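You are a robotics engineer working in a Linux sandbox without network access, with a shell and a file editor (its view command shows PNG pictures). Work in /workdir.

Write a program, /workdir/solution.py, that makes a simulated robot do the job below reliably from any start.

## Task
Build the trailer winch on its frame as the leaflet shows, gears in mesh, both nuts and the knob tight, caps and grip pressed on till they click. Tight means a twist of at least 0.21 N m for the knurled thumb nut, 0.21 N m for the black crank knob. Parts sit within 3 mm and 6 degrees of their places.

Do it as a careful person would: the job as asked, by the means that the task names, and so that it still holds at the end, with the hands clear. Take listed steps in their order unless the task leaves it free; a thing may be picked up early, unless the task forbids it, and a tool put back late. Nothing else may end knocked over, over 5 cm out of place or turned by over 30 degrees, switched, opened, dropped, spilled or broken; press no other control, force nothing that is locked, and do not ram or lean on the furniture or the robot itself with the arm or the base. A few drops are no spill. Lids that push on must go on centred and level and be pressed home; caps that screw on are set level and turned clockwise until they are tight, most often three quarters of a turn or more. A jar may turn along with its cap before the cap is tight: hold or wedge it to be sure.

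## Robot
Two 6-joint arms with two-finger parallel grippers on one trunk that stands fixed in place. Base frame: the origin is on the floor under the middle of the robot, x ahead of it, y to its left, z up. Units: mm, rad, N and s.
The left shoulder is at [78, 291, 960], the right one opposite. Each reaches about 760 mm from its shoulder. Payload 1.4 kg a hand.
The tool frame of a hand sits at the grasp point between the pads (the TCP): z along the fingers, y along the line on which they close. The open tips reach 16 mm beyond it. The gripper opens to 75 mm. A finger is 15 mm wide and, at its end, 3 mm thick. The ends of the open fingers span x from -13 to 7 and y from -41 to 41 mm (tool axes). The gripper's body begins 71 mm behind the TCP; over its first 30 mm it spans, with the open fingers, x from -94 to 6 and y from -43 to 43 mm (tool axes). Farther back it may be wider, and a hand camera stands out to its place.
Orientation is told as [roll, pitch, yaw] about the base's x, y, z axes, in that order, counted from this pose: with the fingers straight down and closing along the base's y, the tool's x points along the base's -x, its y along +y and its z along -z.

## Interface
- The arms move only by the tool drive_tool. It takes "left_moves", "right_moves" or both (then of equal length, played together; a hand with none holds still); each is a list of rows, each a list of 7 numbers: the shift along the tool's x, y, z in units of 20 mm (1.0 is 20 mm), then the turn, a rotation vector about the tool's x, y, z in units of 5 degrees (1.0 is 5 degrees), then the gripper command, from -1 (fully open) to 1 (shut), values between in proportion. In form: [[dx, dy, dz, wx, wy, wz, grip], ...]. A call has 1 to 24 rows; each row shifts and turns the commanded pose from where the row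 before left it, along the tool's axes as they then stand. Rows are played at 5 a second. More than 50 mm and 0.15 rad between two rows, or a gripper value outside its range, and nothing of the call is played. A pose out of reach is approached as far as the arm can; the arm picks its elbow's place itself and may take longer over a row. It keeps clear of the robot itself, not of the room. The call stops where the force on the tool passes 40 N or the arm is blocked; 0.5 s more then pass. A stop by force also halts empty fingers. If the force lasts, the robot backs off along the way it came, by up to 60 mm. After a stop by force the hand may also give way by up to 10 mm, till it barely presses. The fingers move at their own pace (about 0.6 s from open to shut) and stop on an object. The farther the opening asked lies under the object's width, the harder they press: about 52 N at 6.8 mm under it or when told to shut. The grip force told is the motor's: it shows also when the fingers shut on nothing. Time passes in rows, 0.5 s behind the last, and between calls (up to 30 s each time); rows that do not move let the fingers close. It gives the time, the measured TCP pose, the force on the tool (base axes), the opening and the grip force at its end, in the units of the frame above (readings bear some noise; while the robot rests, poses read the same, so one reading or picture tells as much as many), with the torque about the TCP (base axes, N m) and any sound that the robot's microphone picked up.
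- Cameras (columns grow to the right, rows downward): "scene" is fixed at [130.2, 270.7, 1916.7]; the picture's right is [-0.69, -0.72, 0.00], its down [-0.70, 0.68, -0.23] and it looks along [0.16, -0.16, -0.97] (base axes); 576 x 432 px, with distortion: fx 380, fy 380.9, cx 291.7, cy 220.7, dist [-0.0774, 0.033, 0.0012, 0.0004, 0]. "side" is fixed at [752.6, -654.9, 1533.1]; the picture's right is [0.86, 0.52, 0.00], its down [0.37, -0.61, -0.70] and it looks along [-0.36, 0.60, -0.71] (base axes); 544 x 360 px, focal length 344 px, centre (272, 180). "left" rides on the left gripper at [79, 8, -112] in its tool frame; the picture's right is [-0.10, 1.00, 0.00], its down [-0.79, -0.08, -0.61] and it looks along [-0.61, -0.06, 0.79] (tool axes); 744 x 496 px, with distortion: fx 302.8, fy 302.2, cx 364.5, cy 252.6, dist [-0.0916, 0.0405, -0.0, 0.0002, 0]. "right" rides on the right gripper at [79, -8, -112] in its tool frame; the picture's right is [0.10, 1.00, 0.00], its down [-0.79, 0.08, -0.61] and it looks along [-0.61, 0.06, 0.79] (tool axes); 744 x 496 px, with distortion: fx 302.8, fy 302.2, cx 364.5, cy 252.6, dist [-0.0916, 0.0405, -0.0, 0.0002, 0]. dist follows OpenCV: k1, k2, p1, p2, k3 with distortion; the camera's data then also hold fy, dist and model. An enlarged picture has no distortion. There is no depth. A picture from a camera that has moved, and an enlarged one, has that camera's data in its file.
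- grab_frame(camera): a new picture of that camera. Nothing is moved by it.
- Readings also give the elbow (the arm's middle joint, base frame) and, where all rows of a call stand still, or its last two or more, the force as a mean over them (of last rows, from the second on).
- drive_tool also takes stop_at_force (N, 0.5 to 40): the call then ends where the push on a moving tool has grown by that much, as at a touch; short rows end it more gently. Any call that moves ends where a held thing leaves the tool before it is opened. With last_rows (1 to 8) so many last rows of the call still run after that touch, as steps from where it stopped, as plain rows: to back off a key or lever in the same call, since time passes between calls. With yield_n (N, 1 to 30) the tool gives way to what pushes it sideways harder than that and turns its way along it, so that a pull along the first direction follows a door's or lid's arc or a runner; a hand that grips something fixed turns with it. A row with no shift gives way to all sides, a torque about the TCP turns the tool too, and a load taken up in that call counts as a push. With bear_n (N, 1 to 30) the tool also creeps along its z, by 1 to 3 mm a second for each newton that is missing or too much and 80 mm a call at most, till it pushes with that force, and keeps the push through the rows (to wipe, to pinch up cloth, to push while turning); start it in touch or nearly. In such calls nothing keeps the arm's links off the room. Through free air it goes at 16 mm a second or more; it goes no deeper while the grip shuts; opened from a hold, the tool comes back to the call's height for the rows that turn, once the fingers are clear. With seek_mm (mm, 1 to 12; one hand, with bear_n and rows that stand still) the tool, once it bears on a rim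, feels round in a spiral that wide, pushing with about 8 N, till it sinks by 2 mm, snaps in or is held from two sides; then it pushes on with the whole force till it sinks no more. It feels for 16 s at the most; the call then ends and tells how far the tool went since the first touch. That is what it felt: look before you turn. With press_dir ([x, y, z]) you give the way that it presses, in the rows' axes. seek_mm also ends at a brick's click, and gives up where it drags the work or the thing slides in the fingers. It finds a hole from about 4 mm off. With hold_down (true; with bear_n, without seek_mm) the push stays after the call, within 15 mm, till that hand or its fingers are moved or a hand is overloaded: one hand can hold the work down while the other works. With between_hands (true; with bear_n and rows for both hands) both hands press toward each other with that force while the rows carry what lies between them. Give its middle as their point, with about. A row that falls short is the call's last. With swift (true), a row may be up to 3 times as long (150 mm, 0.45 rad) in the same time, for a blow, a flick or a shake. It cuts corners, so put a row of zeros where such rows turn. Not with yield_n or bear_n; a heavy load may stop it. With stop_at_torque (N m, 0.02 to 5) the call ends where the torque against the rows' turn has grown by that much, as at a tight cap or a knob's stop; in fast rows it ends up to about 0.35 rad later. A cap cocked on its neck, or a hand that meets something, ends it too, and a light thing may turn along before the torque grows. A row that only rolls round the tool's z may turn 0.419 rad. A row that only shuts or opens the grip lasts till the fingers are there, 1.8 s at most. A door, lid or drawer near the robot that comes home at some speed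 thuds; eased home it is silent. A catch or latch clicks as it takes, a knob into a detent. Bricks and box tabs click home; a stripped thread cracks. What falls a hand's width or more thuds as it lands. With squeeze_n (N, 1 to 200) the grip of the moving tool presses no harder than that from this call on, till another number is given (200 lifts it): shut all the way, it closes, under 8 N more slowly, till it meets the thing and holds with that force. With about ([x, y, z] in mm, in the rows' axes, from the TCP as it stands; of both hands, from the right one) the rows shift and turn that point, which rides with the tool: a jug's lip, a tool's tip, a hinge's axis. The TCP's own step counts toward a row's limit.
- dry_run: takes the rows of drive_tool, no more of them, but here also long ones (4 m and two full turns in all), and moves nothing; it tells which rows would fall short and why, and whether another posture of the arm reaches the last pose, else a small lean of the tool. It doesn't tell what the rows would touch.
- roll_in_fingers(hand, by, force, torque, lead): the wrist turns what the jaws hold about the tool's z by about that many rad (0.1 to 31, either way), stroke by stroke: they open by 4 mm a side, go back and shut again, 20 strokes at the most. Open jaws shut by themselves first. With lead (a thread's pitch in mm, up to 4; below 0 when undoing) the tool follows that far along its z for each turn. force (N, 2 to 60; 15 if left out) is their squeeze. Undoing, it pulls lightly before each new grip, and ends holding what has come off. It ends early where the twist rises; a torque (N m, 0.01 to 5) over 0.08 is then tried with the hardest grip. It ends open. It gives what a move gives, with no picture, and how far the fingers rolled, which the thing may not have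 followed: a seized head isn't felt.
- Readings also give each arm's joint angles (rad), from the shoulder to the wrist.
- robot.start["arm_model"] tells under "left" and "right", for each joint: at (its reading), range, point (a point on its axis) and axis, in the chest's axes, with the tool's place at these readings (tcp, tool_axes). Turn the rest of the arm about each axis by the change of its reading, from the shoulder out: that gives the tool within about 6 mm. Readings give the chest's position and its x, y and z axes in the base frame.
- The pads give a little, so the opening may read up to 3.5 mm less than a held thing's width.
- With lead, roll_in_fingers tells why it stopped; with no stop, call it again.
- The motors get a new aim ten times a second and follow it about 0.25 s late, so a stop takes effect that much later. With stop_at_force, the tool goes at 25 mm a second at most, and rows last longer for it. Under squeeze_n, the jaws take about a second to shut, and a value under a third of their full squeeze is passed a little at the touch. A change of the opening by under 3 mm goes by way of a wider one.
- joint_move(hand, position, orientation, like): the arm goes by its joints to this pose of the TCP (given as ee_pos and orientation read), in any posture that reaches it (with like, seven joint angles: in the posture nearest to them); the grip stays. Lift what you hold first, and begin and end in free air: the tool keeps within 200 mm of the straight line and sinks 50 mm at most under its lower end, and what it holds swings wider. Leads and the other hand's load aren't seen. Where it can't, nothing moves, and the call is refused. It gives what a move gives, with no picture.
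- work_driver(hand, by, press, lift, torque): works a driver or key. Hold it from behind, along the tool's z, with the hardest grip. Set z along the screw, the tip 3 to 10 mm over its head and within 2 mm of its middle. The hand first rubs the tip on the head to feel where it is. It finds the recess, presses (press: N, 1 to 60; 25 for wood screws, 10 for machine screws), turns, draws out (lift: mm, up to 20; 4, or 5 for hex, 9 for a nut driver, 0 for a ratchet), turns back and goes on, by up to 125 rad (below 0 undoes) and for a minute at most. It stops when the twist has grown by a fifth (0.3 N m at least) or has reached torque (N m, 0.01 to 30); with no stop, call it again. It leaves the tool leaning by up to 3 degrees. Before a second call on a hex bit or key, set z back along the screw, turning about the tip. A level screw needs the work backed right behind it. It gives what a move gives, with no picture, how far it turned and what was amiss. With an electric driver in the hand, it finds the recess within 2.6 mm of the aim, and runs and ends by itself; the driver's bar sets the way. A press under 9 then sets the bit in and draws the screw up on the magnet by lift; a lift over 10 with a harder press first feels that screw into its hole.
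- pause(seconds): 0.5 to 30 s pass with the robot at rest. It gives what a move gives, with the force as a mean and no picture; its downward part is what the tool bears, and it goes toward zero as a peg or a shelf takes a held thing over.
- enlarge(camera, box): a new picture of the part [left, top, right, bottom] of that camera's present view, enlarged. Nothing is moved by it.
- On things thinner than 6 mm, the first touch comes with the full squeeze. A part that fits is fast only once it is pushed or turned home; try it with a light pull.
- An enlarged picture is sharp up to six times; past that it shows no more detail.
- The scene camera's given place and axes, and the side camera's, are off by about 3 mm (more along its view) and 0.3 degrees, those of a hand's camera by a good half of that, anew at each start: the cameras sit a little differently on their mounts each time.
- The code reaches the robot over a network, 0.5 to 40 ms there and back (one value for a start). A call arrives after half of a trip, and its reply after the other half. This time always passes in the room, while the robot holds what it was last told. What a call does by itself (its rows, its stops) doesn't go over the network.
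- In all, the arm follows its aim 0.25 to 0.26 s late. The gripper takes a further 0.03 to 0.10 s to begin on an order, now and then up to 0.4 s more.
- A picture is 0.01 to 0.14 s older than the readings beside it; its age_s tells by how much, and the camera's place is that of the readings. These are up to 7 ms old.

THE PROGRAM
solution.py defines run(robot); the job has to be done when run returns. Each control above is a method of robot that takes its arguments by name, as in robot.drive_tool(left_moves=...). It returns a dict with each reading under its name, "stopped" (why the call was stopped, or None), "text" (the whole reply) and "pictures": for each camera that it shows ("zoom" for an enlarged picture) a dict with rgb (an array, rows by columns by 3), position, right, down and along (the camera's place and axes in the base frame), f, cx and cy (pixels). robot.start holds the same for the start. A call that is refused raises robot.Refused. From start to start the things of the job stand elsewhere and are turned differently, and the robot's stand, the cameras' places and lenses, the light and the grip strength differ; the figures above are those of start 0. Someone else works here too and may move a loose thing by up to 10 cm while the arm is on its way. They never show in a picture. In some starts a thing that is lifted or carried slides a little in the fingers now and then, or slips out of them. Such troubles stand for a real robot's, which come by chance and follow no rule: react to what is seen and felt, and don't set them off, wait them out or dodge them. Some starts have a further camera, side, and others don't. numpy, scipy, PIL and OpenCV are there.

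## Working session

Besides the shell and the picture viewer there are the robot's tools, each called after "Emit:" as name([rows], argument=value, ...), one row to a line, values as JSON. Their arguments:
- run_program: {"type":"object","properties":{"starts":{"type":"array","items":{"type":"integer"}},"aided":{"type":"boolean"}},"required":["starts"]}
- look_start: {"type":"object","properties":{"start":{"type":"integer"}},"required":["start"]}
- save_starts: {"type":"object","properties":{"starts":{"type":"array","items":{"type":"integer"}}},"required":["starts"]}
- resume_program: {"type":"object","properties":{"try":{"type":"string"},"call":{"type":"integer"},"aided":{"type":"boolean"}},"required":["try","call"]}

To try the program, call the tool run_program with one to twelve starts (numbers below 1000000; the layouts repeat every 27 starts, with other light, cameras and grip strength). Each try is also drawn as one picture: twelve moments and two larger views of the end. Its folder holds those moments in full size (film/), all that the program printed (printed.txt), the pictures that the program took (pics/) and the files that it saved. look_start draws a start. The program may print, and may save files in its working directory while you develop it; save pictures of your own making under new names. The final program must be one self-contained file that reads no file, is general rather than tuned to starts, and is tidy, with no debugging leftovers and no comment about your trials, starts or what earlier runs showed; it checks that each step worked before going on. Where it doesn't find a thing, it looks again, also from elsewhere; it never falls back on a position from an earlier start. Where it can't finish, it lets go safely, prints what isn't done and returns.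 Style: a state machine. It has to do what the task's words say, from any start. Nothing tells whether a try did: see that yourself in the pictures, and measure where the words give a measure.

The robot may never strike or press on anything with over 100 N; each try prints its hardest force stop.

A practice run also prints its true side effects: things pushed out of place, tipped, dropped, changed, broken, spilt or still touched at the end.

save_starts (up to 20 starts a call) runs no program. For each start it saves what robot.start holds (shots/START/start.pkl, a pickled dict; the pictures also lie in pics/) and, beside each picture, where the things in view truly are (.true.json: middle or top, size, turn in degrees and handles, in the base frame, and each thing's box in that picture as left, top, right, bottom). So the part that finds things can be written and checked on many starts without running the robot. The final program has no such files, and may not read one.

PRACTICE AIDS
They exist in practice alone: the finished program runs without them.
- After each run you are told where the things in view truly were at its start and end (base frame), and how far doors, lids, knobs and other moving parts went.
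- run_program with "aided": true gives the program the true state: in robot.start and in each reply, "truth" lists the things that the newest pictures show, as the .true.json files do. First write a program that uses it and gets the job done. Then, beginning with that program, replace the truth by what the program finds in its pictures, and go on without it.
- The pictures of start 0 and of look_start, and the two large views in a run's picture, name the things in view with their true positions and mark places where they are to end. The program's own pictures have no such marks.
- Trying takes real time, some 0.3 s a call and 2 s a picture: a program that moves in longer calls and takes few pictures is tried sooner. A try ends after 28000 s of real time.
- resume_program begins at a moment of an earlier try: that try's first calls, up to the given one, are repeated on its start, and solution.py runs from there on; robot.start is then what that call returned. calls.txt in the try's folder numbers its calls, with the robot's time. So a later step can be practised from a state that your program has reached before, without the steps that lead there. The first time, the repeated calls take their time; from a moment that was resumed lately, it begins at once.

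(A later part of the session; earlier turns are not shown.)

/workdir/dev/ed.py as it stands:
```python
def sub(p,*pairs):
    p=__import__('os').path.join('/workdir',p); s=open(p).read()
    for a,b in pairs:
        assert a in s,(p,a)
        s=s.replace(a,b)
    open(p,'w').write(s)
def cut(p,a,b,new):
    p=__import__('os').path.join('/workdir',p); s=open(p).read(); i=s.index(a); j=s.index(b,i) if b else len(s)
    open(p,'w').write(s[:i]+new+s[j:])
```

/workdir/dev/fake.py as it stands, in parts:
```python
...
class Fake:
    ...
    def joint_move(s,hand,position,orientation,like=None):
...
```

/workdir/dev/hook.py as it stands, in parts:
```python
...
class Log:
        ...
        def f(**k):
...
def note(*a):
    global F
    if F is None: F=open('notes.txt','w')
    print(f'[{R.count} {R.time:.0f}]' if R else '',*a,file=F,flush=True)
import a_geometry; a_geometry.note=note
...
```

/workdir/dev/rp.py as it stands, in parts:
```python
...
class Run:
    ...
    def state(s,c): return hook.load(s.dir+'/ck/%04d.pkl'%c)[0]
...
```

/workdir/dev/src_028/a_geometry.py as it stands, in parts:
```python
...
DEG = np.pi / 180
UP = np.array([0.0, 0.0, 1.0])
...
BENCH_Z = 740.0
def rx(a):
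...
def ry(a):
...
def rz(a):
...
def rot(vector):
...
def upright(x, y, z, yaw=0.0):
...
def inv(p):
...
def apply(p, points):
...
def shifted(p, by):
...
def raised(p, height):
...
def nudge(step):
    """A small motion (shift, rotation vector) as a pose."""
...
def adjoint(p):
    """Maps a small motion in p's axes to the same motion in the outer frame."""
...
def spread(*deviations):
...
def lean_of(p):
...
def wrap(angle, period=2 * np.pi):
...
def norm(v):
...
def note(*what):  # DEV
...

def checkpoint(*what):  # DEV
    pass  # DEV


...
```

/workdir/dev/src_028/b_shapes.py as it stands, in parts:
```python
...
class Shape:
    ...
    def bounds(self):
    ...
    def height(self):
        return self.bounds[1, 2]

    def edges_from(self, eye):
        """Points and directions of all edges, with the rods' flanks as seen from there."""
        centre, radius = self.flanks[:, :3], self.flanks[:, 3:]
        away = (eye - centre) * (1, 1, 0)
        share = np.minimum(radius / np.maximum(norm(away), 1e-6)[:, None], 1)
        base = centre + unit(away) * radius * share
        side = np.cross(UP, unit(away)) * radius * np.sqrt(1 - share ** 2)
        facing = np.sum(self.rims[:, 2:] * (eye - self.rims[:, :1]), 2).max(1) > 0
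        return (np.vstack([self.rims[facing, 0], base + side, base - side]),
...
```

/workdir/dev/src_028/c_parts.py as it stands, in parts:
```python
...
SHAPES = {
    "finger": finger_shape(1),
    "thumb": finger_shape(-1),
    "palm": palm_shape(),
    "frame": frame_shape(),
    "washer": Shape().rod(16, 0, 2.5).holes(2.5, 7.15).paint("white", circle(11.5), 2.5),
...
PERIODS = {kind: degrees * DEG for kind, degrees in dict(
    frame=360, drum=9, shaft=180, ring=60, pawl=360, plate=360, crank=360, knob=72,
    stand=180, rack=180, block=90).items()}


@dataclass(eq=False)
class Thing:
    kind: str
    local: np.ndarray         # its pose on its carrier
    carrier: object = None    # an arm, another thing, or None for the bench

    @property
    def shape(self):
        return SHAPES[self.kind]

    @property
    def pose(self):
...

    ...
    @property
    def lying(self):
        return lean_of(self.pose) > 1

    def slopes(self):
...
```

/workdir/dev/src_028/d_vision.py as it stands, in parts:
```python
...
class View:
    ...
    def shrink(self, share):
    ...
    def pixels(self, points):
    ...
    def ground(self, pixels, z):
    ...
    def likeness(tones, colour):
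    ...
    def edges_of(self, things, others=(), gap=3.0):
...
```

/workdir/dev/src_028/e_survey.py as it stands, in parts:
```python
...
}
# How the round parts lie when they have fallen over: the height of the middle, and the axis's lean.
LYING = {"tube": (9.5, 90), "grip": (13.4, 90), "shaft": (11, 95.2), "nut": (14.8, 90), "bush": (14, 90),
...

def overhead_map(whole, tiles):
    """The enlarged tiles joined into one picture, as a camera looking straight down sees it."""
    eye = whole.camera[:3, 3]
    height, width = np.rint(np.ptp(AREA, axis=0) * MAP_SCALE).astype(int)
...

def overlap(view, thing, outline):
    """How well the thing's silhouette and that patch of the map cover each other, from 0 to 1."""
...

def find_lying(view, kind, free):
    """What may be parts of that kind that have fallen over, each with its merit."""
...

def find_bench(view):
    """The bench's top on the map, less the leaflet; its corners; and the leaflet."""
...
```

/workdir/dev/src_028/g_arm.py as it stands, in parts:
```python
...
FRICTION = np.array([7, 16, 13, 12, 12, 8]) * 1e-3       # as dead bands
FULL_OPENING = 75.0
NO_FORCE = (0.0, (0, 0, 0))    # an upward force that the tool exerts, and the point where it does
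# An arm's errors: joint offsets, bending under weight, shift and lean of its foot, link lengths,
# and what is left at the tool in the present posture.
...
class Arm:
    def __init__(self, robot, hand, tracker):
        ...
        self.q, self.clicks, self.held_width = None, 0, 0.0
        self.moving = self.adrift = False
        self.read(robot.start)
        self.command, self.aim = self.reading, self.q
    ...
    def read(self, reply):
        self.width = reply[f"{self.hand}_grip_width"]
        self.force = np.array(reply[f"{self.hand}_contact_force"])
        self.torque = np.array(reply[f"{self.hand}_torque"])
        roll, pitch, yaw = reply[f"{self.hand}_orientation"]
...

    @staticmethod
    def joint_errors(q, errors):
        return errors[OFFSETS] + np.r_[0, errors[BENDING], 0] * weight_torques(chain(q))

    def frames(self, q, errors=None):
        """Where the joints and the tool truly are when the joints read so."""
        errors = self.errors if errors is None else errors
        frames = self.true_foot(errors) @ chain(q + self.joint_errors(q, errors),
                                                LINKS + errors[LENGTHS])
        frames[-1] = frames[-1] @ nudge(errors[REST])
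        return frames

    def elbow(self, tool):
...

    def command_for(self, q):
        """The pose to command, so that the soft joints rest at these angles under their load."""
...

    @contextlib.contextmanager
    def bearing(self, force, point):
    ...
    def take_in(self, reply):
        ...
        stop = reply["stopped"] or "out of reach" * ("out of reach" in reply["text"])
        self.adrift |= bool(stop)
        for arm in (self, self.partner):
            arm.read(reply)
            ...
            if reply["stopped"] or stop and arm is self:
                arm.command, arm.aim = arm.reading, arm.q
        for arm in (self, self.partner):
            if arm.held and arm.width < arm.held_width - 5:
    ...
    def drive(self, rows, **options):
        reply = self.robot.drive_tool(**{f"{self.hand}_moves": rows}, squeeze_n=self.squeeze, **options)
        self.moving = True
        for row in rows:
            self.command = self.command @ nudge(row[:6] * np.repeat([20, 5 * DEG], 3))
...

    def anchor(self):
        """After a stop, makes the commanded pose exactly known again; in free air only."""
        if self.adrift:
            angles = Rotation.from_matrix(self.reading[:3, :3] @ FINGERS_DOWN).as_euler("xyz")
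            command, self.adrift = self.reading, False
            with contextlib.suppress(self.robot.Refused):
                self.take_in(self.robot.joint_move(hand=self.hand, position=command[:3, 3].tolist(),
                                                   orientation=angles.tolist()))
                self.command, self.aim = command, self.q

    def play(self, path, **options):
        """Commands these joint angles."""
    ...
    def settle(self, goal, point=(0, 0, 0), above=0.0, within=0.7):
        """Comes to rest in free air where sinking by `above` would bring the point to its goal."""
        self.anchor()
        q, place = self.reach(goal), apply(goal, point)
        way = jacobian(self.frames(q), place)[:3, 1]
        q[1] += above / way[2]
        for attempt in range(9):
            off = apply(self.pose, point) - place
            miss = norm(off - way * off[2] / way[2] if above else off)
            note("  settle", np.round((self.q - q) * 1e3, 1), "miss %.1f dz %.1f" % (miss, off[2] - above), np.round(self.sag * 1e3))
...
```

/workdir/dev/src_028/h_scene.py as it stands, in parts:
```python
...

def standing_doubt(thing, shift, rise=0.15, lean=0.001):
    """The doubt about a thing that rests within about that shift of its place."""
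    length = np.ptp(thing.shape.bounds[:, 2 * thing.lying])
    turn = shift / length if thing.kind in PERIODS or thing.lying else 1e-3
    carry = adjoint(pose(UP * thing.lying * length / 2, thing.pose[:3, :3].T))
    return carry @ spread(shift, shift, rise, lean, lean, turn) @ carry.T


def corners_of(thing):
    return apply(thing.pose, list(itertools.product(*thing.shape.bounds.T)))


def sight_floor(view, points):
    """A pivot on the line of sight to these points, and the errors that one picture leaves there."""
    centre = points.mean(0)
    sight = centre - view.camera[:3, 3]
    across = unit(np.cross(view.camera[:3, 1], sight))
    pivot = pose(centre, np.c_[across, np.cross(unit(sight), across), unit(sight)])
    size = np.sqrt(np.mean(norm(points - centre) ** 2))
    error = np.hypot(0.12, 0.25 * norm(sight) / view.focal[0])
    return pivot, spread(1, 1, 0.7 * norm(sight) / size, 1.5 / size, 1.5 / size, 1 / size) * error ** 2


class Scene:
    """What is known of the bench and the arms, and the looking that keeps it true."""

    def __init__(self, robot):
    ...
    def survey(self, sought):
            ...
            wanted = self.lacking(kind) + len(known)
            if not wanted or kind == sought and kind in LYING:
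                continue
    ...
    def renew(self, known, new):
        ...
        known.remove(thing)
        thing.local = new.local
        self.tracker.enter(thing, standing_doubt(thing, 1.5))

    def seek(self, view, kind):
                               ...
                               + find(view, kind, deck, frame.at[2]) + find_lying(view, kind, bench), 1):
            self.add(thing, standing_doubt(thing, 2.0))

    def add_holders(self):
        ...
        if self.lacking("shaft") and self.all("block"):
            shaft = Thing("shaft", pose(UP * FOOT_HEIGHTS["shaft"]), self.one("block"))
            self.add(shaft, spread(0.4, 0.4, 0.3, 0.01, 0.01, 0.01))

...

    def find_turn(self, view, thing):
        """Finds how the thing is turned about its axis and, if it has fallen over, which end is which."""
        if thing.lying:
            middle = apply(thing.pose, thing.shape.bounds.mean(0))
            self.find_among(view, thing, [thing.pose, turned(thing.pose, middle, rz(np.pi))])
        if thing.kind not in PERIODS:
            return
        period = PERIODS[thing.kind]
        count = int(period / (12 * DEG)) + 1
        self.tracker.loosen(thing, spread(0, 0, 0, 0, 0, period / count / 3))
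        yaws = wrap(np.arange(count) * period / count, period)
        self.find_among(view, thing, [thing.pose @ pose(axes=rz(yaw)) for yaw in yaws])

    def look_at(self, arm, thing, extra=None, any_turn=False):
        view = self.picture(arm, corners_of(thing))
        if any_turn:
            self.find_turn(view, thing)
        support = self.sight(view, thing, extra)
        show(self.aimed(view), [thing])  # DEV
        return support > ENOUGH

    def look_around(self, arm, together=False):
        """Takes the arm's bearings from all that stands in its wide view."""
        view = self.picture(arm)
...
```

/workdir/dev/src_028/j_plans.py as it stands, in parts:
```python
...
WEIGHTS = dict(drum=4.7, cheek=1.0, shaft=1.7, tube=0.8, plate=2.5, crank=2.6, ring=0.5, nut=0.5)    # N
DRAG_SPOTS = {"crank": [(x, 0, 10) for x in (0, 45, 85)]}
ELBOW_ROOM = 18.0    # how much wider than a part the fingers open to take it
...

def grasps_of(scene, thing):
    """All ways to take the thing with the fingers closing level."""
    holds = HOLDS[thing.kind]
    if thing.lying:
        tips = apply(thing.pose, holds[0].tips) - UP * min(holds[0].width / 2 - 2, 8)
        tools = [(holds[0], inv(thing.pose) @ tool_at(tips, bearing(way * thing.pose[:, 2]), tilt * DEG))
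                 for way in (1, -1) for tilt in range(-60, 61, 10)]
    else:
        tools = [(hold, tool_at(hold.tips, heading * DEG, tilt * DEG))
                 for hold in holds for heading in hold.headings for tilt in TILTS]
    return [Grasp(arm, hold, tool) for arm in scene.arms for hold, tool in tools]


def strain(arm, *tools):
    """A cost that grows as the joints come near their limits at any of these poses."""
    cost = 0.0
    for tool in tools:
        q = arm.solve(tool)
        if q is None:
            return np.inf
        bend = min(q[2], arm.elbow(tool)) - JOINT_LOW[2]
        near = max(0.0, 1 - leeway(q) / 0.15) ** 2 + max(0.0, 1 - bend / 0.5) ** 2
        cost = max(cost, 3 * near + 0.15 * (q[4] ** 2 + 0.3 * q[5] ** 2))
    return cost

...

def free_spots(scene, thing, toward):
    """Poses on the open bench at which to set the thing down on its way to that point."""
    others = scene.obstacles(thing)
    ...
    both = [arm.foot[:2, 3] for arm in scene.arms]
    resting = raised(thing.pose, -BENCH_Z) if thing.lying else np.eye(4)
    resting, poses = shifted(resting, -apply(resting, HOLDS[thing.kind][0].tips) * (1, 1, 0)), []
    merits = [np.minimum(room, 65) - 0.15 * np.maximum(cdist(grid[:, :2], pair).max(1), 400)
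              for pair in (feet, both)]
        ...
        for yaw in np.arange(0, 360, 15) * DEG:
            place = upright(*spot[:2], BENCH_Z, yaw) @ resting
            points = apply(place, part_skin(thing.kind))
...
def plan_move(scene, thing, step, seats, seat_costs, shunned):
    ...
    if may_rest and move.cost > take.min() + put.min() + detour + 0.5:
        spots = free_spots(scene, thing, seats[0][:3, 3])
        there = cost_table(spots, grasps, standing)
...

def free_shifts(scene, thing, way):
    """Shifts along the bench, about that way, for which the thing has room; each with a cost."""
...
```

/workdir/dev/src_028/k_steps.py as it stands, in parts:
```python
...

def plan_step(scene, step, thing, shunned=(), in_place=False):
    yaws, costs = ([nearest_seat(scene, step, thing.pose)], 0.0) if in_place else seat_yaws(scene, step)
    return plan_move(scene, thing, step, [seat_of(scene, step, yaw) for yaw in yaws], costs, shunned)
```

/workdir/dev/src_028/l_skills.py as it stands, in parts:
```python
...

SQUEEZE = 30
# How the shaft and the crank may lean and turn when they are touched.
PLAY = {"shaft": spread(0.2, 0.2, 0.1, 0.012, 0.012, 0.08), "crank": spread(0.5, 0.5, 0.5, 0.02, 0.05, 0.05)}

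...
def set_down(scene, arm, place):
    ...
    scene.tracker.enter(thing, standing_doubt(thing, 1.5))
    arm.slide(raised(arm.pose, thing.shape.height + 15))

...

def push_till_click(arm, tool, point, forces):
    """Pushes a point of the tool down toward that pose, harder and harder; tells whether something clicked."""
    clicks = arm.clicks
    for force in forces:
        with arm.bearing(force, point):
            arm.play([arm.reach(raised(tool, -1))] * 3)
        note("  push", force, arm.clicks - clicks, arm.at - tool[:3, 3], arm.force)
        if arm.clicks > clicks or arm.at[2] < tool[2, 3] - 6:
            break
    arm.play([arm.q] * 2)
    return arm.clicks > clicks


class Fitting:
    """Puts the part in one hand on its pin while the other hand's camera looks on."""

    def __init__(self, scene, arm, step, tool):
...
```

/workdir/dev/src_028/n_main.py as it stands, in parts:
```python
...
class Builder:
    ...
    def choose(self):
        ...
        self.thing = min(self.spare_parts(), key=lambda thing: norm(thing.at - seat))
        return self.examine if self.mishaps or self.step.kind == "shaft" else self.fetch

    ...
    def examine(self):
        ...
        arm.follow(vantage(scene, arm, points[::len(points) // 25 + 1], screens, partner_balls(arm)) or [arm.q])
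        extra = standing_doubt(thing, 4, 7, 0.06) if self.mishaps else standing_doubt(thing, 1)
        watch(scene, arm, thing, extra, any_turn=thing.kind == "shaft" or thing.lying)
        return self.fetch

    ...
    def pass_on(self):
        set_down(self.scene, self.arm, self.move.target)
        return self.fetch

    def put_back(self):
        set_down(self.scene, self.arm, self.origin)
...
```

```bash
cd /workdir/dev && cat > e1.py <<'EOF'
from ed import *
# fix 1: anchoring
sub('src/g_arm.py',
("FULL_OPENING = 75.0\n","FULL_OPENING = 75.0\nSURE_ROWS = 120    # after so many rows the robot's own sum of them may have drifted from ours\n"),
("        self.moving = self.adrift = False\n","        self.moving, self.rows_played = False, 0\n"),
("        self.width = reply[f\"{self.hand}_grip_width\"]\n","        self.width = reply[f\"{self.hand}_grip_width\"]\n        self.posture = reply[f\"{self.hand}_joint angles\"]\n"),
("        self.adrift |= bool(stop)\n",""),
("                arm.command, arm.aim = arm.reading, arm.q\n","                arm.command, arm.aim, arm.rows_played = arm.reading, arm.q, SURE_ROWS\n"),
("        self.moving = True\n","        self.moving, self.rows_played = True, self.rows_played + len(rows)\n"),
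("        self.anchor()\n        q, place = self.reach(goal)","        q, place = self.reach(goal)"),
("        for attempt in range(9):\n            off =","        for attempt in range(9):\n            self.anchor()\n            off ="),
)
cut('src/g_arm.py','    def anchor(self):','    def play(','''    def anchor(self):
        """Makes the commanded pose exactly known again if it is in doubt; in free air only."""
        if self.rows_played >= SURE_ROWS:
            angles = Rotation.from_matrix(self.command[:3, :3] @ FINGERS_DOWN).as_euler("xyz")
            self.rows_played = 0
            with contextlib.suppress(self.robot.Refused):
                self.take_in(self.robot.joint_move(hand=self.hand, position=self.command[:3, 3].tolist(),
                                                   orientation=angles.tolist(), like=self.posture))

''')
# fix 2
cut('src/l_skills.py','def push_till_click','class Fitting','''def push_till_click(arm, tool, point, forces):
    """Pushes a point of the tool down toward that pose, harder and harder; tells whether something clicked."""
    clicks, goal = arm.clicks, arm.reach(raised(tool, -1))
    give = norm(jacobian(chain(goal), chain(goal)[-1, :3, 3])[:3] @ arm.give(goal, 1, point))
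    with contextlib.suppress(Stopped):
        for force in np.minimum(forces, MOST_GIVE / give):
            with arm.bearing(force, point):
                arm.play([goal] * 3)
            note("  push", force, arm.clicks - clicks, arm.at - tool[:3, 3], arm.force)
            if arm.clicks > clicks or arm.at[2] < tool[2, 3] - 6:
                break
    arm.play([arm.q] * 2)
    return arm.clicks > clicks


''')
sub('src/l_skills.py',("SQUEEZE = 30\n","SQUEEZE = 30\nMOST_GIVE = 88.0    # a tool that stays much farther behind its command counts as blocked\n"))
cut('src/g_arm.py','    def command_for','    @contextlib','''    @staticmethod
    def give(q, force, point):
        """How far the joints yield when that point of the tool bears this force upward."""
        frames = chain(q)
        return jacobian(frames, apply(frames[-1], point))[2] * force / STIFFNESS

    def command_for(self, q):
        """The pose to command, so that the soft joints rest at these angles under their load."""
        give = self.give(q, *self.load) + self.give(q, *self.push)
        return self.foot @ chain(np.clip(q - self.sag + give, JOINT_LOW, JOINT_HIGH))[-1]

''')
EOF
python3 e1.py; cd /workdir; grep -n "adrift" -r src; grep -hE "push |REPLY.*block" runs/028_start26/notes.txt | head -20 | cut -c1-200; python3 - <<'EOF'
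import pickle
L=pickle.load(open('/workdir/runs/028_start26/log.pkl','rb'))
for n,k,r in L:
    if n in('joint_move','pause'): print(n,k,[a for a in r if 'joint' in a], r['left_joint angles']); 
    if n=='joint_move': print(r['text'][-400:]); break
EOF
```

```text
[348 527]   push 5 0 [-1.05  0.37 -1.24] [-0.6 -1.1  5.2]
[349 529]   REPLY stopped in row 4 (right hand): the arm was blocked; the commanded pose is now the measured one
[377 569]   push 5 0 [-1.01  1.4  -1.55] [ 0.3 -0.2  5.5]
[378 571]   REPLY stopped in row 4 (right hand): the arm was blocked; the commanded pose is now the measured one
[445 681]   push 5 0 [-0.72 -0.23 -0.97] [-0.9 -0.3  3.7]
[446 682]   push 10 0 [-1.2  -1.24 -2.67] [ 0.8 -0.3  9.2]
[447 684]   REPLY heard: snap stopped in row 3 (right hand): the arm was blocked; the commanded pose is now the measured one
[477 731]   push 5 0 [-0.68 -1.08 -0.93] [-2.4 -0.7  2.7]
[478 732]   push 10 0 [-1.45 -1.58 -2.75] [0.  0.3 8.5]
[479 734]   REPLY heard: snap stopped in row 3 (right hand): the arm was blocked; the commanded pose is now the measured one
[533 813]   push 5 0 [-0.3  -0.83 -1.66] [-3.1 -2.3  6.2]
[534 814]   push 10 0 [-1.28 -1.53 -2.77] [0.4 1.1 9.7]
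[535 816]   REPLY heard: snap stopped in row 3 (right hand): the arm was blocked; the commanded pose is now the measured one
[562 856]   push 5 0 [ 0.17 -0.66 -1.45] [-2.6 -3.5  5.2]
[563 857]   push 10 0 [-1.63 -0.56 -2.75] [0.4 0.5 9.2]
[564 859]   REPLY heard: snap stopped in row 3 (right hand): the arm was blocked; the commanded pose is now the measured one
[614 931]   push 5 0 [-1.3  -1.18 -1.21] [1.2 1.1 4.1]
[615 932]   push 10 0 [-1.38 -2.78 -2.71] [0.1 1.2 8.6]
[616 934]   REPLY heard: snap stopped in row 3 (right hand): the arm was blocked; the commanded pose is now the measured one
[645 978]   push 5 0 [-0.62 -0.16 -1.12] [0.7 1.4 5.6]
pause {'seconds': 0.5} ['left_joint angles', 'right_joint angles'] [-1.501, 0.047, 0.0, 1.686, 1.396, 1.585, -0.002]
pause {'seconds': 0.5} ['left_joint angles', 'right_joint angles'] [-1.501, 0.047, 0.0, 1.686, 1.396, 1.585, -0.002]
pause {'seconds': 0.5} ['left_joint angles', 'right_joint angles'] [-1.501, 0.047, 0.0, 1.686, 1.396, 1.585, -0.002]
pause {'seconds': 0.5} ['left_joint angles', 'right_joint angles'] [-1.503, 0.047, 0.0, 1.686, 1.396, 1.585, -0.002]
pause {'seconds': 0.5} ['left_joint angles', 'right_joint angles'] [0.208, 0.276, 0.0, 1.515, 1.007, 1.557, -0.003]
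pause {'seconds': 0.5} ['left_joint angles', 'right_joint angles'] [-0.115, 0.503, 0.0, 1.377, 1.072, 1.707, 0.62]
pause {'seconds': 0.5} ['left_joint angles', 'right_joint angles'] [-0.475, 0.394, 0.0, 1.557, 0.887, 1.244, -0.773]
pause {'seconds': 0.5} ['left_joint angles', 'right_joint angles'] [-0.469, 0.586, 0.0, 1.819, 0.756, 1.55, 0.539]
pause {'seconds': 0.5} ['left_joint angles', 'right_joint angles'] [-0.463, 0.646, 0.0, 1.84, 0.679, 1.543, 0.539]
pause {'seconds': 0.5} ['left_joint angles', 'right_joint angles'] [-0.464, 0.602, 0.0, 1.812, 0.744, 1.543, 0.541]
pause {'seconds': 0.5} ['left_joint angles', 'right_joint angles'] [0.211, 0.89, 0.0, 0.969, 1.311, 1.525, -1.4]
pause {'seconds': 0.5} ['left_joint angles', 'right_joint angles'] [0.211, 0.89, 0.0, 0.97, 1.311, 1.525, -1.4]
pause {'seconds': 0.5} ['left_joint angles', 'right_joint angles'] [0.211, 0.897, 0.0, 0.991, 1.283, 1.532, -1.398]
pause {'seconds': 0.5} ['left_joint angles', 'right_joint angles'] [0.213, 0.918, 0.0, 0.998, 1.269, 1.532, -1.405]
pause {'seconds': 0.5} ['left_joint angles', 'right_joint angles'] [0.213, 0.909, 0.0, 0.951, 1.321, 1.532, -1.401]
pause {'seconds': 0.5} ['left_joint angles', 'right_joint angles'] [-0.248, 0.972, 0.0, 1.026, 0.623, 1.614, 0.07]
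pause {'seconds': 0.5} ['left_joint angles', 'right_joint angles'] [-0.25, 1.038, 0.0, 1.091, 0.506, 1.609, 0.065]
pause {'seconds': 0.5} ['left_joint angles', 'right_joint angles'] [-0.25, 1.033, 0.0, 1.051, 0.557, 1.607, 0.065]
pause {'seconds': 0.5} ['left_joint angles', 'right_joint angles'] [0.134, 0.475, 0.0, 1.604, 0.569, 1.592, 0.079]
pause {'seconds': 0.5} ['left_joint angles', 'right_joint angles'] [0.134, 0.475, 0.0, 1.63, 0.538, 1.602, 0.073]
pause {'seconds': 0.5} ['left_joint angles', 'right_joint angles'] [0.134, 0.487, 0.0, 1.646, 0.51, 1.606, 0.077]
pause {'seconds': 0.5} ['left_joint angles', 'right_joint angles'] [0.136, 0.459, 0.0, 1.621, 0.55, 1.606, 0.077]
pause {'seconds': 0.5} ['left_joint angles', 'right_joint angles'] [-0.705, 1.089, 0.0, 1.031, 0.323, 1.593, 0.005]
pause {'seconds': 0.5} ['left_joint angles', 'right_joint angles'] [-0.702, 1.131, 0.0, 1.033, 0.267, 1.599, 0.003]
pause {'seconds': 0.5} ['left_joint angles', 'right_joint angles'] [-0.696, 1.105, 0.0, 1.033, 0.309, 1.604, 0.005]
pause {'seconds': 0.5} ['left_joint angles', 'right_joint angles'] [0.15, 0.361, 0.0, 1.906, 0.183, 1.639, 0.065]
pause {'seconds': 0.5} ['left_joint angles', 'right_joint angles'] [0.147, 0.37, 0.0, 1.937, 0.145, 1.63, 0.063]
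pause {'seconds': 0.5} ['left_joint angles', 'right_joint angles'] [0.143, 0.361, 0.0, 1.922, 0.162, 1.63, 0.063]
pause {'seconds': 0.5} ['left_joint angles', 'right_joint angles'] [-0.564, 0.52, 0.0, 1.894, 0.59, 1.637, 0.426]
pause {'seconds': 0.5} ['left_joint angles', 'right_joint angles'] [-0.562, 0.583, 0.0, 1.918, 0.506, 1.63, 0.433]
pause {'seconds': 0.5} ['left_joint angles', 'right_joint angles'] [-0.557, 0.534, 0.0, 1.897, 0.567, 1.63, 0.436]
pause {'seconds': 0.5} ['left_joint angles', 'right_joint angles'] [0.119, 0.84, 0.0, 1.037, 1.1, 1.553, 0.063]
pause {'seconds': 0.5} ['left_joint angles', 'right_joint angles'] [0.119, 0.84, 0.0, 1.037, 1.1, 1.553, 0.063]
pause {'seconds': 0.5} ['left_joint angles', 'right_joint angles'] [0.119, 0.846, 0.0, 1.058, 1.08, 1.56, 0.07]
pause {'seconds': 0.5} ['left_joint angles', 'right_joint angles'] [0.12, 0.843, 0.0, 1.045, 1.098, 1.567, 0.07]
pause {'seconds': 0.5} ['left_joint angles', 'right_joint angles'] [0.15, 0.888, 0.0, 1.056, 0.504, 1.04, -0.555]
pause {'seconds': 0.5} ['left_joint angles', 'right_joint angles'] [0.283, 1.018, 0.0, 0.794, 0.426, 1.408, -0.148]
pause {'seconds': 0.5} ['left_joint angles', 'right_joint angles'] [0.284, 1.018, 0.0, 0.794, 0.426, 1.408, -0.148]
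pause {'seconds': 0.5} ['left_joint angles', 'right_joint angles'] [0.278, 1.065, 0.0, 0.983, 0.192, 1.401, -0.148]
pause {'seconds': 0.5} ['left_joint angles', 'right_joint angles'] [0.272, 1.061, 0.0, 0.902, 0.281, 1.395, -0.15]
pause {'seconds': 0.5} ['left_joint angles', 'right_joint angles'] [0.483, 0.688, 0.0, 1.206, 1.101, 2.44, 1.295]
pause {'seconds': 0.5} ['left_joint angles', 'right_joint angles'] [0.483, 0.688, 0.0, 1.206, 1.101, 2.44, 1.295]
pause {'seconds': 0.5} ['left_joint angles', 'right_joint angles'] [0.483, 0.74, 0.0, 1.374, 0.876, 2.436, 1.306]
pause {'seconds': 0.5} ['left_joint angles', 'right_joint angles'] [0.483, 0.698, 0.0, 1.192, 1.101, 2.438, 1.306]
pause {'seconds': 0.5} ['left_joint angles', 'right_joint angles'] [-0.932, 1.023, 0.0, 1.042, 0.726, 1.55, -0.054]
pause {'seconds': 0.5} ['left_joint angles', 'right_joint angles'] [-0.927, 1.063, 0.0, 1.072, 0.658, 1.559, -0.045]
pause {'seconds': 0.5} ['left_joint angles', 'right_joint angles'] [-0.92, 1.044, 0.0, 1.049, 0.707, 1.559, -0.042]
pause {'seconds': 0.5} ['left_joint angles', 'right_joint angles'] [0.209, 0.78, 0.0, 1.011, 1.197, 1.203, -1.134]
pause {'seconds': 0.5} ['left_joint angles', 'right_joint angles'] [0.209, 0.78, 0.0, 1.011, 1.197, 1.203, -1.134]
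pause {'seconds': 0.5} ['left_joint angles', 'right_joint angles'] [0.204, 0.768, 0.0, 1.063, 1.152, 1.199, -1.133]
pause {'seconds': 0.5} ['left_joint angles', 'right_joint angles'] [0.206, 0.771, 0.0, 1.094, 1.119, 1.203, -1.133]
pause {'seconds': 0.5} ['left_joint angles', 'right_joint angles'] [0.206, 0.796, 0.0, 1.246, 0.934, 1.201, -1.129]
pause {'seconds': 0.5} ['left_joint angles', 'right_joint angles'] [0.206, 0.764, 0.0, 1.037, 1.175, 1.201, -1.131]
pause {'seconds': 0.5} ['left_joint angles', 'right_joint angles'] [0.206, 0.764, 0.0, 1.037, 1.176, 1.201, -1.131]
pause {'seconds': 0.5} ['left_joint angles', 'right_joint angles'] [0.206, 0.764, 0.0, 1.035, 1.176, 1.201, -1.131]
pause {'seconds': 0.5} ['left_joint angles', 'right_joint angles'] [0.206, 0.761, 0.0, 1.033, 1.176, 1.201, -1.129]
pause {'seconds': 0.5} ['left_joint angles', 'right_joint angles'] [-0.185, 0.016, 0.0, 2.471, -0.028, 0.674, -0.789]
pause {'seconds': 0.5} ['left_joint angles', 'right_joint angles'] [-0.185, 0.016, 0.0, 2.473, -0.028, 0.674, -0.789]
pause {'seconds': 0.5} ['left_joint angles', 'right_joint angles'] [-0.185, 0.016, 0.0, 2.473, -0.028, 0.674, -0.789]
pause {'seconds': 0.5} ['left_joint angles', 'right_joint angles'] [-0.187, 0.014, 0.0, 2.475, -0.03, 0.674, -0.787]
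pause {'seconds': 0.5} ['left_joint angles', 'right_joint angles'] [-0.187, 0.014, 0.0, 2.477, -0.03, 0.674, -0.787]
pause {'seconds': 0.5} ['left_joint angles', 'right_joint angles'] [-0.187, 0.012, 0.0, 2.477, -0.03, 0.672, -0.787]
pause {'seconds': 0.5} ['left_joint angles', 'right_joint angles'] [-0.187, 0.012, 0.0, 2.477, -0.03, 0.672, -0.787]
pause {'seconds': 0.5} ['left_joint angles', 'right_joint angles'] [-0.187, 0.012, 0.0, 2.478, -0.03, 0.672, -0.787]
pause {'seconds': 0.5} ['left_joint angles', 'right_joint angles'] [-0.187, 0.012, 0.0, 2.478, -0.03, 0.672, -0.787]
pause {'seconds': 0.5} ['left_joint angles', 'right_joint angles'] [-0.187, 0.012, 0.0, 2.478, -0.03, 0.672, -0.787]
pause {'seconds': 0.5} ['left_joint angles', 'right_joint angles'] [-0.187, 0.01, 0.0, 2.48, -0.031, 0.672, -0.787]
joint_move {'hand': 'right', 'position': [498.4, 129.1, 906.0], 'orientation': [0.063, -0.8040000000000002, 0.6629999999999998]} ['left_joint angles', 'right_joint angles'] [-1.501, 0.042, 0.0, 1.693, 1.393, 1.574, 0.003]
[497.4, 128.9, 904.6]
right_orientation: [0.063, -0.799, 0.663]
right_contact_force: [0.1, 1.1, 1.1]
right_torque: [-0.03, 0.04, 0.03]
right_grip_width: 15.3
right_grip_force: 26.4
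right_joint angles: [0.775, 0.859, 0.0, 1.068, 0.414, 1.588, 0.077]
right_elbow: [216.1, -147.9, 1133.7]
chest position: [-0.1, 0.0, 960.0]
chest axes: [[1.0, 0.0, 0.0], [0.0, 1.0, 0.0], [0.0, 0.0, 1.0]]
stops so far: 1grep: src/__pycache__/g_arm.cpython-313.pyc: binary file matches
```

```bash
cd /workdir/dev && cat > e2.py <<'EOF'
from ed import *
sub('src/c_parts.py',
("    stand=180, rack=180, block=90).items()}\n",
'''    stand=180, rack=180, block=90).items()}
# How else than upright a part may come to rest. Washers and the plate are alike on both sides.
ON_SIDE, ON_HEAD = ry(90 * DEG), ry(180 * DEG)
FALLS = {"tube": [ON_SIDE], "grip": [ON_SIDE], "shaft": [ry(95.2 * DEG)], "cheek": [ON_HEAD],
         "drum": [ry(120.7 * DEG), ON_HEAD], "crank": [rx(90 * DEG), rx(-90 * DEG)],
         "pawl": [rx(90 * DEG) @ rz(13.3 * DEG)],
         **dict.fromkeys(("ring", "yellow cap", "bush", "nut", "blue cap", "knob"), [ON_SIDE, ON_HEAD])}


def resting(kind, axes):
    """The pose in which a part that is turned so rests on a floor, its middle over the origin."""
    shape = SHAPES[kind]
    return pose(-np.r_[axes[:2] @ shape.middle, min(shape.rims[:, 0] @ axes[2])], axes)
'''),
("    carrier: object = None    # an arm, another thing, or None for the bench\n",
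 "    carrier: object = None    # an arm, another thing, or None for the bench\n    doubtful: bool = False    # it may rest otherwise than is believed\n"),
('''    def lying(self):
        return lean_of(self.pose) > 1
''','''    def middle(self):
        return apply(self.pose, self.shape.middle)

    @property
    def floor(self):
        return apply(self.pose, self.shape.rims[:, 0])[:, 2].min()

    @property
    def fallen(self):
        return lean_of(self.pose) > 1

    @property
    def upended(self):
        return lean_of(self.pose) > 2.6
'''))
sub('src/b_shapes.py',
('''        return self.bounds[1, 2]
''','''        return self.bounds[1, 2]

    @property
    def middle(self):
        return self.bounds.mean(0)

    @property
    def size(self):
        return np.ptp(self.bounds, axis=0).max()
'''))
cut('src/e_survey.py','# How the round parts lie','\n\ndef overhead_map','')
cut('src/e_survey.py','def overlap(','def find_bench','''def overlap(view, thing, patch):
    """How well the thing's silhouette and that patch of the map cover each other, from 0 to 1."""
    beside = np.ones_like(patch)
    cover(view, beside, thing)
    return np.count_nonzero(patch > beside) / np.count_nonzero(patch >= beside)


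def find_fallen(view, kind, free):
    """What may be parts of that kind that have fallen over, each with its merit."""
    size, found = SHAPES[kind].size, []
    odd = cv2.blur(view.likeness(view.tones, "bench"), (3, 3)) < 0.3
    doubt = spread(size / 16, 1, 0.01, 1e-4, 1e-4, 4 / size)
    for outline, axes in itertools.product(outlines(free & odd, 7)[:12], FALLS.get(kind, [])):
        rest, patch = resting(kind, axes), cv2.fillPoly(np.zeros_like(free), [outline], 1)
        box = view.ground(cv2.boxPoints(cv2.minAreaRect(outline)), BENCH_Z + Thing(kind, rest).middle[2])
        side = max(np.diff(box, axis=0), key=norm)
        if not 0.6 < norm(side) / size < 1.5:
            continue
        pivots = [upright(*box.mean(0)[:2], BENCH_Z, bearing(side) + yaw) for yaw in np.arange(0, 360, 15) * DEG]
        for pivot in sorted(pivots, key=lambda p: -overlap(view, Thing(kind, p @ rest), patch))[:4]:
            points, ways, _ = view.edges_of([Thing(kind, pivot @ rest)], gap=1.5)
            if len(points) > 12:
                fit = align(view, points, ways, pivot, doubt, search(view, points, ways, pivot, doubt))
                thing = Thing(kind, pivot @ nudge(fit.step) @ rest)
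                found.append(((0.2 + 0.6 * fit.support) * overlap(view, thing, patch), thing))
    note("  fallen", kind, [(round(m, 2), t.middle.round(), round(lean_of(t.pose) / DEG)) for m, t in sorted(found, key=lambda f: -f[0])[:3]])
    return found


''')
cut('src/h_scene.py','def standing_doubt','def corners_of','''def standing_doubt(thing, shift, rise=0.15, lean=0.001):
    """The doubt about a thing that rests within about that shift of its place."""
    turn = shift / thing.shape.size if thing.fallen else shift / np.ptp(thing.shape.bounds[:, 0])
    carry = adjoint(pose(thing.shape.middle * thing.fallen, thing.pose[:3, :3].T))
    return carry @ spread(shift, shift, rise, lean, lean, turn if thing.kind in PERIODS or thing.fallen else 1e-3) @ carry.T


def spins_of(kind):
    """Turns about a thing's axis, of which one is near to whichever it has."""
    period = PERIODS.get(kind, DEG)
    yaws = np.linspace(0, period, int(period / (12 * DEG)) + 1, endpoint=False)
    return [pose(axes=rz(yaw)) for yaw in wrap(yaws, period)]


def rests_of(thing):
    """All poses in which a loose thing may rest where it is."""
    heading = bearing(thing.pose[:, 2] if thing.fallen and not thing.upended else thing.pose[:, 0])
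    for axes in (np.eye(3), *FALLS[thing.kind]):
        on_side = abs(axes[2, 2]) < 0.9
        yaws = np.arange(0, 360, 15 if thing.shape.size < 50 else 180) * DEG - bearing(axes[:, 2]) if on_side else [0]
        spins = [np.eye(4)] if on_side and thing.kind in ("crank", "pawl") else spins_of(thing.kind)
        for yaw, spin in itertools.product(yaws, spins):
            yield upright(*thing.middle[:2], thing.floor, heading + yaw) @ resting(thing.kind, axes @ spin[:3, :3])


''')
sub('src/h_scene.py',("kind in LYING","kind in FALLS"),("find_lying","find_fallen"),
("        thing.local = new.local\n","        thing.local, thing.doubtful = new.local, thing.doubtful or norm(thing.at - new.at) > 6\n"),
("            self.add(thing, standing_doubt(thing, 2.0))\n","            thing.doubtful = True\n            self.add(thing, standing_doubt(thing, 2.0))\n"),
('self.one("block"))\n','self.one("block"), doubtful=True)\n'))
cut('src/h_scene.py','    def find_turn','    def look_at(','''    def find_turn(self, view, thing):
        """Finds how the thing is turned about its axis."""
        if thing.kind in PERIODS:
            spins = spins_of(thing.kind)
            self.tracker.loosen(thing, spread(0, 0, 0, 0, 0, PERIODS[thing.kind] / len(spins) / 3))
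            self.find_among(view, thing, thing.pose @ spins)

    def find_rest(self, arm, thing):
        """Finds which way up and which way round a loose thing lies."""
        view = self.picture(arm, thing.middle + np.vstack([np.eye(3), -np.eye(3)]) * (thing.shape.size / 2 + 10))

        def evidence(place):
            thing.local = place
            self.tracker.enter(thing, standing_doubt(thing, 2.5) + spread(0, 0, 0, 0, 0, 2 / thing.shape.size))
            return max(self.match(view, [thing])[0] - ENOUGH, 0) * len(view.edges_of([thing], view.screens)[0])

        places = [thing.pose, *rests_of(thing)]
        with quiet(): table = [(round(evidence(p)), round(lean_of(p) / DEG), round(bearing(p[:, 2]) / DEG)) for p in places]  # DEV
        note("  RESTS", thing.kind, sorted({t[1:]: t for t in sorted(table)}.values())[:-6:-1], "first", table[0])  # DEV
        places = [places[np.argmax([t[0] for t in table])]]  # DEV
        evidence(max(places, key=evidence))

''')
sub('src/a_geometry.py',('def checkpoint(*what):  # DEV','''QUIET = []  # DEV


@contextlib.contextmanager  # DEV
def quiet():  # DEV
    QUIET.append(1)  # DEV
    try: yield  # DEV
    finally: QUIET.pop()  # DEV


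def checkpoint(*what):  # DEV'''))
sub('dev/hook.py',("    global F\n","    global F\n    if a_geometry.QUIET: return\n"))
cut('src/j_plans.py','def grasps_of','def strain','''def grasps_of(scene, thing):
    """All ways to take the thing with the fingers closing level."""
    holds = HOLDS[thing.kind]
    if thing.fallen:
        tools = [(holds[-1], tool) for tool in tools_on_fallen(thing, holds[-1])]
    else:
        tools = [(hold, tool_at(hold.tips, heading * DEG, tilt * DEG))
                 for hold in holds for heading in hold.headings for tilt in TILTS]
    return [Grasp(arm, hold, tool) for arm in scene.arms for hold, tool in tools]


def tools_on_fallen(thing, hold):
    """The tool's poses on a fallen thing to which the open fingers can come down."""
    waist = apply(thing.pose, hold.tips + UP * (thing.kind not in RODS) * 0.55 * (thing.shape.height - hold.tips[2]))
    tips = np.r_[waist[:2], max(waist[2] - 8, thing.floor + 2)]
    headings = bearing(thing.pose[:, 2]) + np.arange(0, 360, 15 if thing.upended else 180) * DEG
    for heading, tilt in itertools.product(headings, (-40, -35, -30, *TILTS)):
        tool = tool_at(tips, heading, tilt * DEG)
        fingers = apply(tool, gripper_skin(hold.width + ELBOW_ROOM)[:-len(PALM_SKIN)])
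        if fingers[:, 2].min() > thing.floor + 1.5 and all(clearance(fingers + UP * h, [thing]) > 2 for h in (0, 30)):
            yield inv(thing.pose) @ tool


''')
sub('src/j_plans.py',
("DRAG_SPOTS =",'RODS = ("tube", "grip", "shaft")    # long enough to be fitted with the grasp that lifts them off their side\nDRAG_SPOTS ='),
('''def free_spots(scene, thing, toward):
    """Poses on the open bench at which to set the thing down on its way to that point."""''',
'''def free_spots(scene, thing, rest, toward):
    """Poses on the open bench at which to set the thing down, resting so, on its way to that point."""'''),
('''    resting = raised(thing.pose, -BENCH_Z) if thing.lying else np.eye(4)
    resting, poses = shifted(resting, -apply(resting, HOLDS[thing.kind][0].tips) * (1, 1, 0)), []
''','    poses = []\n'),
("BENCH_Z, yaw) @ resting","BENCH_Z, yaw) @ rest"),
("free_spots(scene, thing, seats[0][:3, 3])","free_spots(scene, thing, resting(thing.kind, thing.pose[:3, :3]), seats[0][:3, 3])"),
("thing.lying","thing.fallen"),
("def free_shifts",'''def plan_righting(scene, thing, toward, shunned):
    """A move that tips a fallen part by a quarter turn: from its head to its side, or from there to its foot."""
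    grasps, standing, options = grasps_of(scene, thing), taking_cost(scene, thing), []
    for grasp, take in zip(grasps, cost_table([thing.pose], grasps, standing)[0]):
        hinge = (thing.pose @ grasp.tool)[:3, 1]
        for way, lean in itertools.product((1, -1), np.array((90,) if thing.upended else (8, 20, 32)) * DEG):
            rest = resting(thing.kind, rot(hinge * way * (lean_of(thing.pose) - lean)) @ thing.pose[:3, :3])
            drop = max(3 - apply(rest @ grasp.tool, gripper_skin(grasp.opening))[:, 2].min(), 0)
            if take < np.inf and drop < 7 and abs(lean_of(rest) - lean) < 0.2:
                cost = take + drawbacks(scene, thing, grasp, shunned) + 0.3 * drop + 3 * lean
                options.append((cost, grasp, raised(rest, drop)))
    move = Move(grasps[0], thing.pose, np.inf, False)
    for cost, grasp, rest in sorted(options, key=lambda option: option[0])[:10]:
        for spot in free_spots(scene, thing, rest, toward) if cost < move.cost - 0.3 else ():
            total = cost + standing(grasp, spot @ grasp.tool)
            if total < move.cost:
                move = Move(grasp, spot, total, False)
    note("  righting", move.grasp.arm.hand, len(options), "cost %.1f" % move.cost, [
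         "tilt %.0f q %s" % (180 - lean_of(p @ move.grasp.tool) / DEG, move.grasp.arm.solve(p @ move.grasp.tool)) for p in (thing.pose, move.target)],
         "lean %.0f" % (lean_of(move.target) / DEG), thing.at, move.target[:3, 3])
    return move


def free_shifts'''))
sub('src/k_steps.py',("shunned=(), in_place=False):\n",'''shunned=(), in_place=False):
    if thing.fallen and thing.kind not in RODS:
        return plan_righting(scene, thing, seat_of(scene, step)[:3, 3], shunned)
'''))
sub('src/l_skills.py',("thing.shape.bounds.mean(0)","thing.shape.middle"),
("    arm.slide(raised(arm.pose, thing.shape.height + 15))","    arm.slide(raised(arm.pose, np.ptp(corners_of(thing)[:, 2]) + 15))"))
sub('src/n_main.py',
('self.mishaps or self.step.kind == "shaft" else','self.mishaps or self.thing.doubtful else'),
('''        extra = standing_doubt(thing, 4, 7, 0.06) if self.mishaps else standing_doubt(thing, 1)
        watch(scene, arm, thing, extra, any_turn=thing.kind == "shaft" or thing.lying)
''','''        if thing.kind in FALLS and not thing.carrier:
            scene.find_rest(arm, thing)
        extra = standing_doubt(thing, 4, 7, 0.06) if self.mishaps else standing_doubt(thing, 1)
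        watch(scene, arm, thing, extra, any_turn=bool(thing.carrier))
'''),
('''        set_down(self.scene, self.arm, self.move.target)
        return self.fetch
''','''        set_down(self.scene, self.arm, self.move.target)
        tipped = lean_of(self.move.target) < lean_of(self.origin) - 0.5
        return self.survey if tipped else self.fetch
'''))
EOF
python3 e2.py; cd /workdir; grep -n "lying\|LYING" src/*.py dev/drv*.py | cut -c1-150
cat > dev/v1.py <<'EOF'
# find_rest on a stored picture: v1.py RUN checkpoint call
from rp import *
import h_scene,time
h_scene.note=lambda *a:(None if a_geometry.QUIET else print(*a))
r=Run(sys.argv[1]); b=r.state(int(sys.argv[2])); sc=b.scene
arm,v=r.view(sc,int(sys.argv[3])); th=b.thing
v.shrink(FINEST*norm(th.at-v.camera[:3,3])/v.focal[0])
sc.picture=lambda *a:v; t=time.time(); sc.find_rest(arm,th); print(time.time()-t)
EOF
grep CHECKP runs/028_start24/notes.txt | grep bush | head -12; grep CHECKP runs/028_start22/notes.txt | head -24 | tr '\n' ' '
```

```text
[458 705] CHECKPOINT choose bush
[458 705] CHECKPOINT fetch bush
[472 731] CHECKPOINT fit bush
[473 734] CHECKPOINT recover bush
[475 736] CHECKPOINT survey bush
[492 748] CHECKPOINT choose bush
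[492 748] CHECKPOINT examine bush
[497 763] CHECKPOINT fetch bush
[510 786] CHECKPOINT fit bush
[550 846] CHECKPOINT inspect bush
[553 847] CHECKPOINT tick_off bush
[0 0] CHECKPOINT survey washer [16 9] CHECKPOINT calibrate washer [38 73] CHECKPOINT choose washer [38 73] CHECKPOINT fetch washer [51 100] CHECKPOINT fit washer [74 132] CHECKPOINT inspect washer [77 133] CHECKPOINT tick_off washer [77 133] CHECKPOINT choose drum [77 133] CHECKPOINT fetch drum [90 160] CHECKPOINT fit drum [91 165] CHECKPOINT recover drum [94 169] CHECKPOINT survey drum [112 183] CHECKPOINT choose drum [112 183] CHECKPOINT search drum [133 233] CHECKPOINT recover drum [135 237] CHECKPOINT survey drum [150 242] CHECKPOINT choose drum [150 242] CHECKPOINT search drum [171 292] CHECKPOINT recover drum [173 295] CHECKPOINT survey drum [188 300] CHECKPOINT choose drum [188 300] CHECKPOINT search drum [209 352] CHECKPOINT recover drum [211 356] CHECKPOINT survey drum 
```

```bash
cd /workdir/dev && python3 - <<'EOF'
from ed import *
sub('src/j_plans.py',("        spots = free_spots(scene, thing, resting(thing.kind, thing.pose[:3, :3]), seats[0][:3, 3])",
"        rest = resting(thing.kind, thing.pose[:3, :3] if thing.fallen else np.eye(3))\n        spots = free_spots(scene, thing, rest, seats[0][:3, 3])"))
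EOF
python3 v1.py 028_start24 497 497; python3 v1.py 028_start24 458 464; cat q1.py; cat r3.py
```

```text
  RESTS bush [(22, 180, 0), (16, 0, 0), (16, 0, -175), (0, 90, 165), (0, 90, 150)] first (16, 0, -175)
   fit ['bush'] 260 sup 0.32 odd 17.9 [ 0.26  3.19 -0.83 -0.06 -0.13  0.11] 
   fit ['bush'] 260 sup 0.32 odd 17.9 [ 0.26  3.19 -0.83 -0.06 -0.13  0.11] 
4.142537593841553
  RESTS bush [(103, 0, 136), (103, 0, 0), (50, 180, 0), (0, 90, 180), (0, 90, 165)] first (103, 0, 136)
   fit ['bush'] 245 sup 0.62 odd 1.6 [-1.69  0.64 -0.76 -0.04  0.19 -0.13] 
   fit ['bush'] 245 sup 0.62 odd 1.6 [-1.69  0.64 -0.76 -0.04  0.19 -0.13] 
3.543102979660034
from rp import *
def omap(r,c0):
    w=View(r.pic(c0)); T=[]; c=c0+1
    while c<=len(r.L) and r.call(c)[0]=='enlarge' and r.call(c)[1]['camera']=='scene': T.append(View(r.pic(c))); c+=1
    return overhead_map(w,T)
def surveys(r): return [i+1 for i,(n,k,_) in enumerate(r.L) if n=='grab_frame' and k['camera']=='scene']
def crop(m,p,h=60,z=4):
    u,v=m.pixels(np.array(p,float)).astype(int); return cv2.resize(np.clip(m.rgb[max(v-h,0):v+h,max(u-h,0):u+h,::-1],0,255).astype(np.uint8),None,fx=z,fy=z,interpolation=cv2.INTER_CUBIC)
if __name__=='__main__':
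    r=Run('023_start6'); m=omap(r,surveys(r)[0]); cv2.imwrite('/tmp/a.png',crop(m,(532,151,750)))
    free,_,_=find_bench(m); import e_survey; e_survey.note=print
    s=mark_strength(m,'ring'); u,v=m.pixels(np.array((532,151,750.))).astype(int); print(s[v-20:v+20,u-20:u+20].max(),(s*free).max())
    free[:]=0; free[v-20:v+20,u-20:u+20]=1; find(m,'ring',free)
    j=np.unravel_index(np.argmax(s*free),s.shape); c=m.ground(j[::-1],750); print(m.sample(m.pixels(np.c_[circle(12,c[:2]),np.full(90,750)])[::10],m.tones))
from q1 import *
import os
import e_survey,h_scene
from util import draw
e_survey.note=print
ims=[]
r=Run('024_start0'); S=surveys(r); r2=Run('024_start18'); S2=surveys(r2); print(S2,[os.path.basename(f)[:4] for f in sorted(glob.glob(r2.dir+'/ck/*.pkl'))])
def last(r,c): return max(int(os.path.basename(f)[:4]) for f in glob.glob(r.dir+'/ck/*.pkl') if int(os.path.basename(f)[:4])<c)
for r,c,kind in[(r,S[1],'tube'),(r,S[2],'grip'),(r,S[3],'shaft')]+[(r2,c,'nut') for c in S2[1:4]]:
    m=omap(r,c); sc=r.state(last(r,c)).scene; sc.overhead=lambda:m; print('--',kind,c)
    e_survey.note=lambda *a:print(*a) if kind==a[1] else 0
    sc.survey(kind)
    t=max(sc.all(kind),key=lambda t:(t.lying,t.at[0]))
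    im=draw(m,[t]); u,v=m.pixels(apply(t.pose,UP*t.shape.height/2)).astype(int); h,z=(110,2) if kind!='nut' else (44,5)
    ims.append(np.hstack([crop(m,apply(t.pose,UP*t.shape.height/2),h,z),cv2.resize(im[v-h:v+h,u-h:u+h],None,fx=z,fy=z)]))
ims+=[ims[0]*0]*(6-len(ims))
cv2.imwrite('/workdir/view/r3b.png',cv2.resize(np.hstack([np.vstack(ims[:3]),np.vstack(ims[3:])]),None,fx=.7,fy=.7))
```

```bash
cd /workdir/dev && cat >> v1.py <<'EOF'
from util import draw
sc.sight(v,th,standing_doubt(th,4,7,0.06)); sc.aimed(v)
u,w=v.pixels(th.middle).astype(int); h=100; S=np.s_[max(w-h,0):w+h,max(u-h,0):u+h]
cv2.imwrite('/workdir/view/'+sys.argv[4],cv2.resize(np.hstack([draw(v,[])[S],draw(v,[th])[S]]),None,fx=3,fy=3)); print(th.pose)
EOF
python3 v1.py 028_start24 492 497 v24b.png; cat util.py | head -30
```

```text
  RESTS bush [(34, 180, 0), (1, 0, -140), (0, 90, 165), (0, 90, 150), (0, 90, 135)] first (1, 0, -140)
   fit ['bush'] 259 sup 0.34 odd 1.4 [-0.17  1.25  2.47  0.48  3.01 -1.44] 
   fit ['bush'] 259 sup 0.34 odd 1.4 [-0.17  1.25  2.47  0.48  3.01 -1.44] 
3.5074496269226074
   fit ['bush'] 259 sup 0.34 odd 1.4 [-0.17  1.25  2.47  0.48  3.01 -1.44] 
   fit ['bush'] 259 sup 0.34 odd 0.5 [-0.25  1.26  2.38  0.62  4.12 -1.98] wide
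[[ -1.    -0.06  -0.   385.5 ]
 [ -0.06   1.     0.   498.74]
 [  0.     0.    -1.   752.61]
 [  0.     0.     0.     1.  ]]
import sys,glob,json,pickle,os,re
sys.path[:0]=['/workdir/src','/workdir/dev']
import numpy as np,cv2
np.set_printoptions(precision=2,suppress=True,linewidth=200)
from cam import load
from sheet import sheet
def draw(view,things,others=(),scale=1,col=(0,0,255),im=None):
    if im is None: im=cv2.resize(np.clip(view.rgb[:,:,::-1],0,255).astype(np.uint8),None,fx=scale,fy=scale,interpolation=cv2.INTER_CUBIC)
    P,W,_=view.edges_of(things,others)
    for x,y in (view.pixels(P)+0.5)*scale-0.5: cv2.circle(im,(int(x*16),int(y*16)),14,col,-1,cv2.LINE_AA,4)
    return im
```

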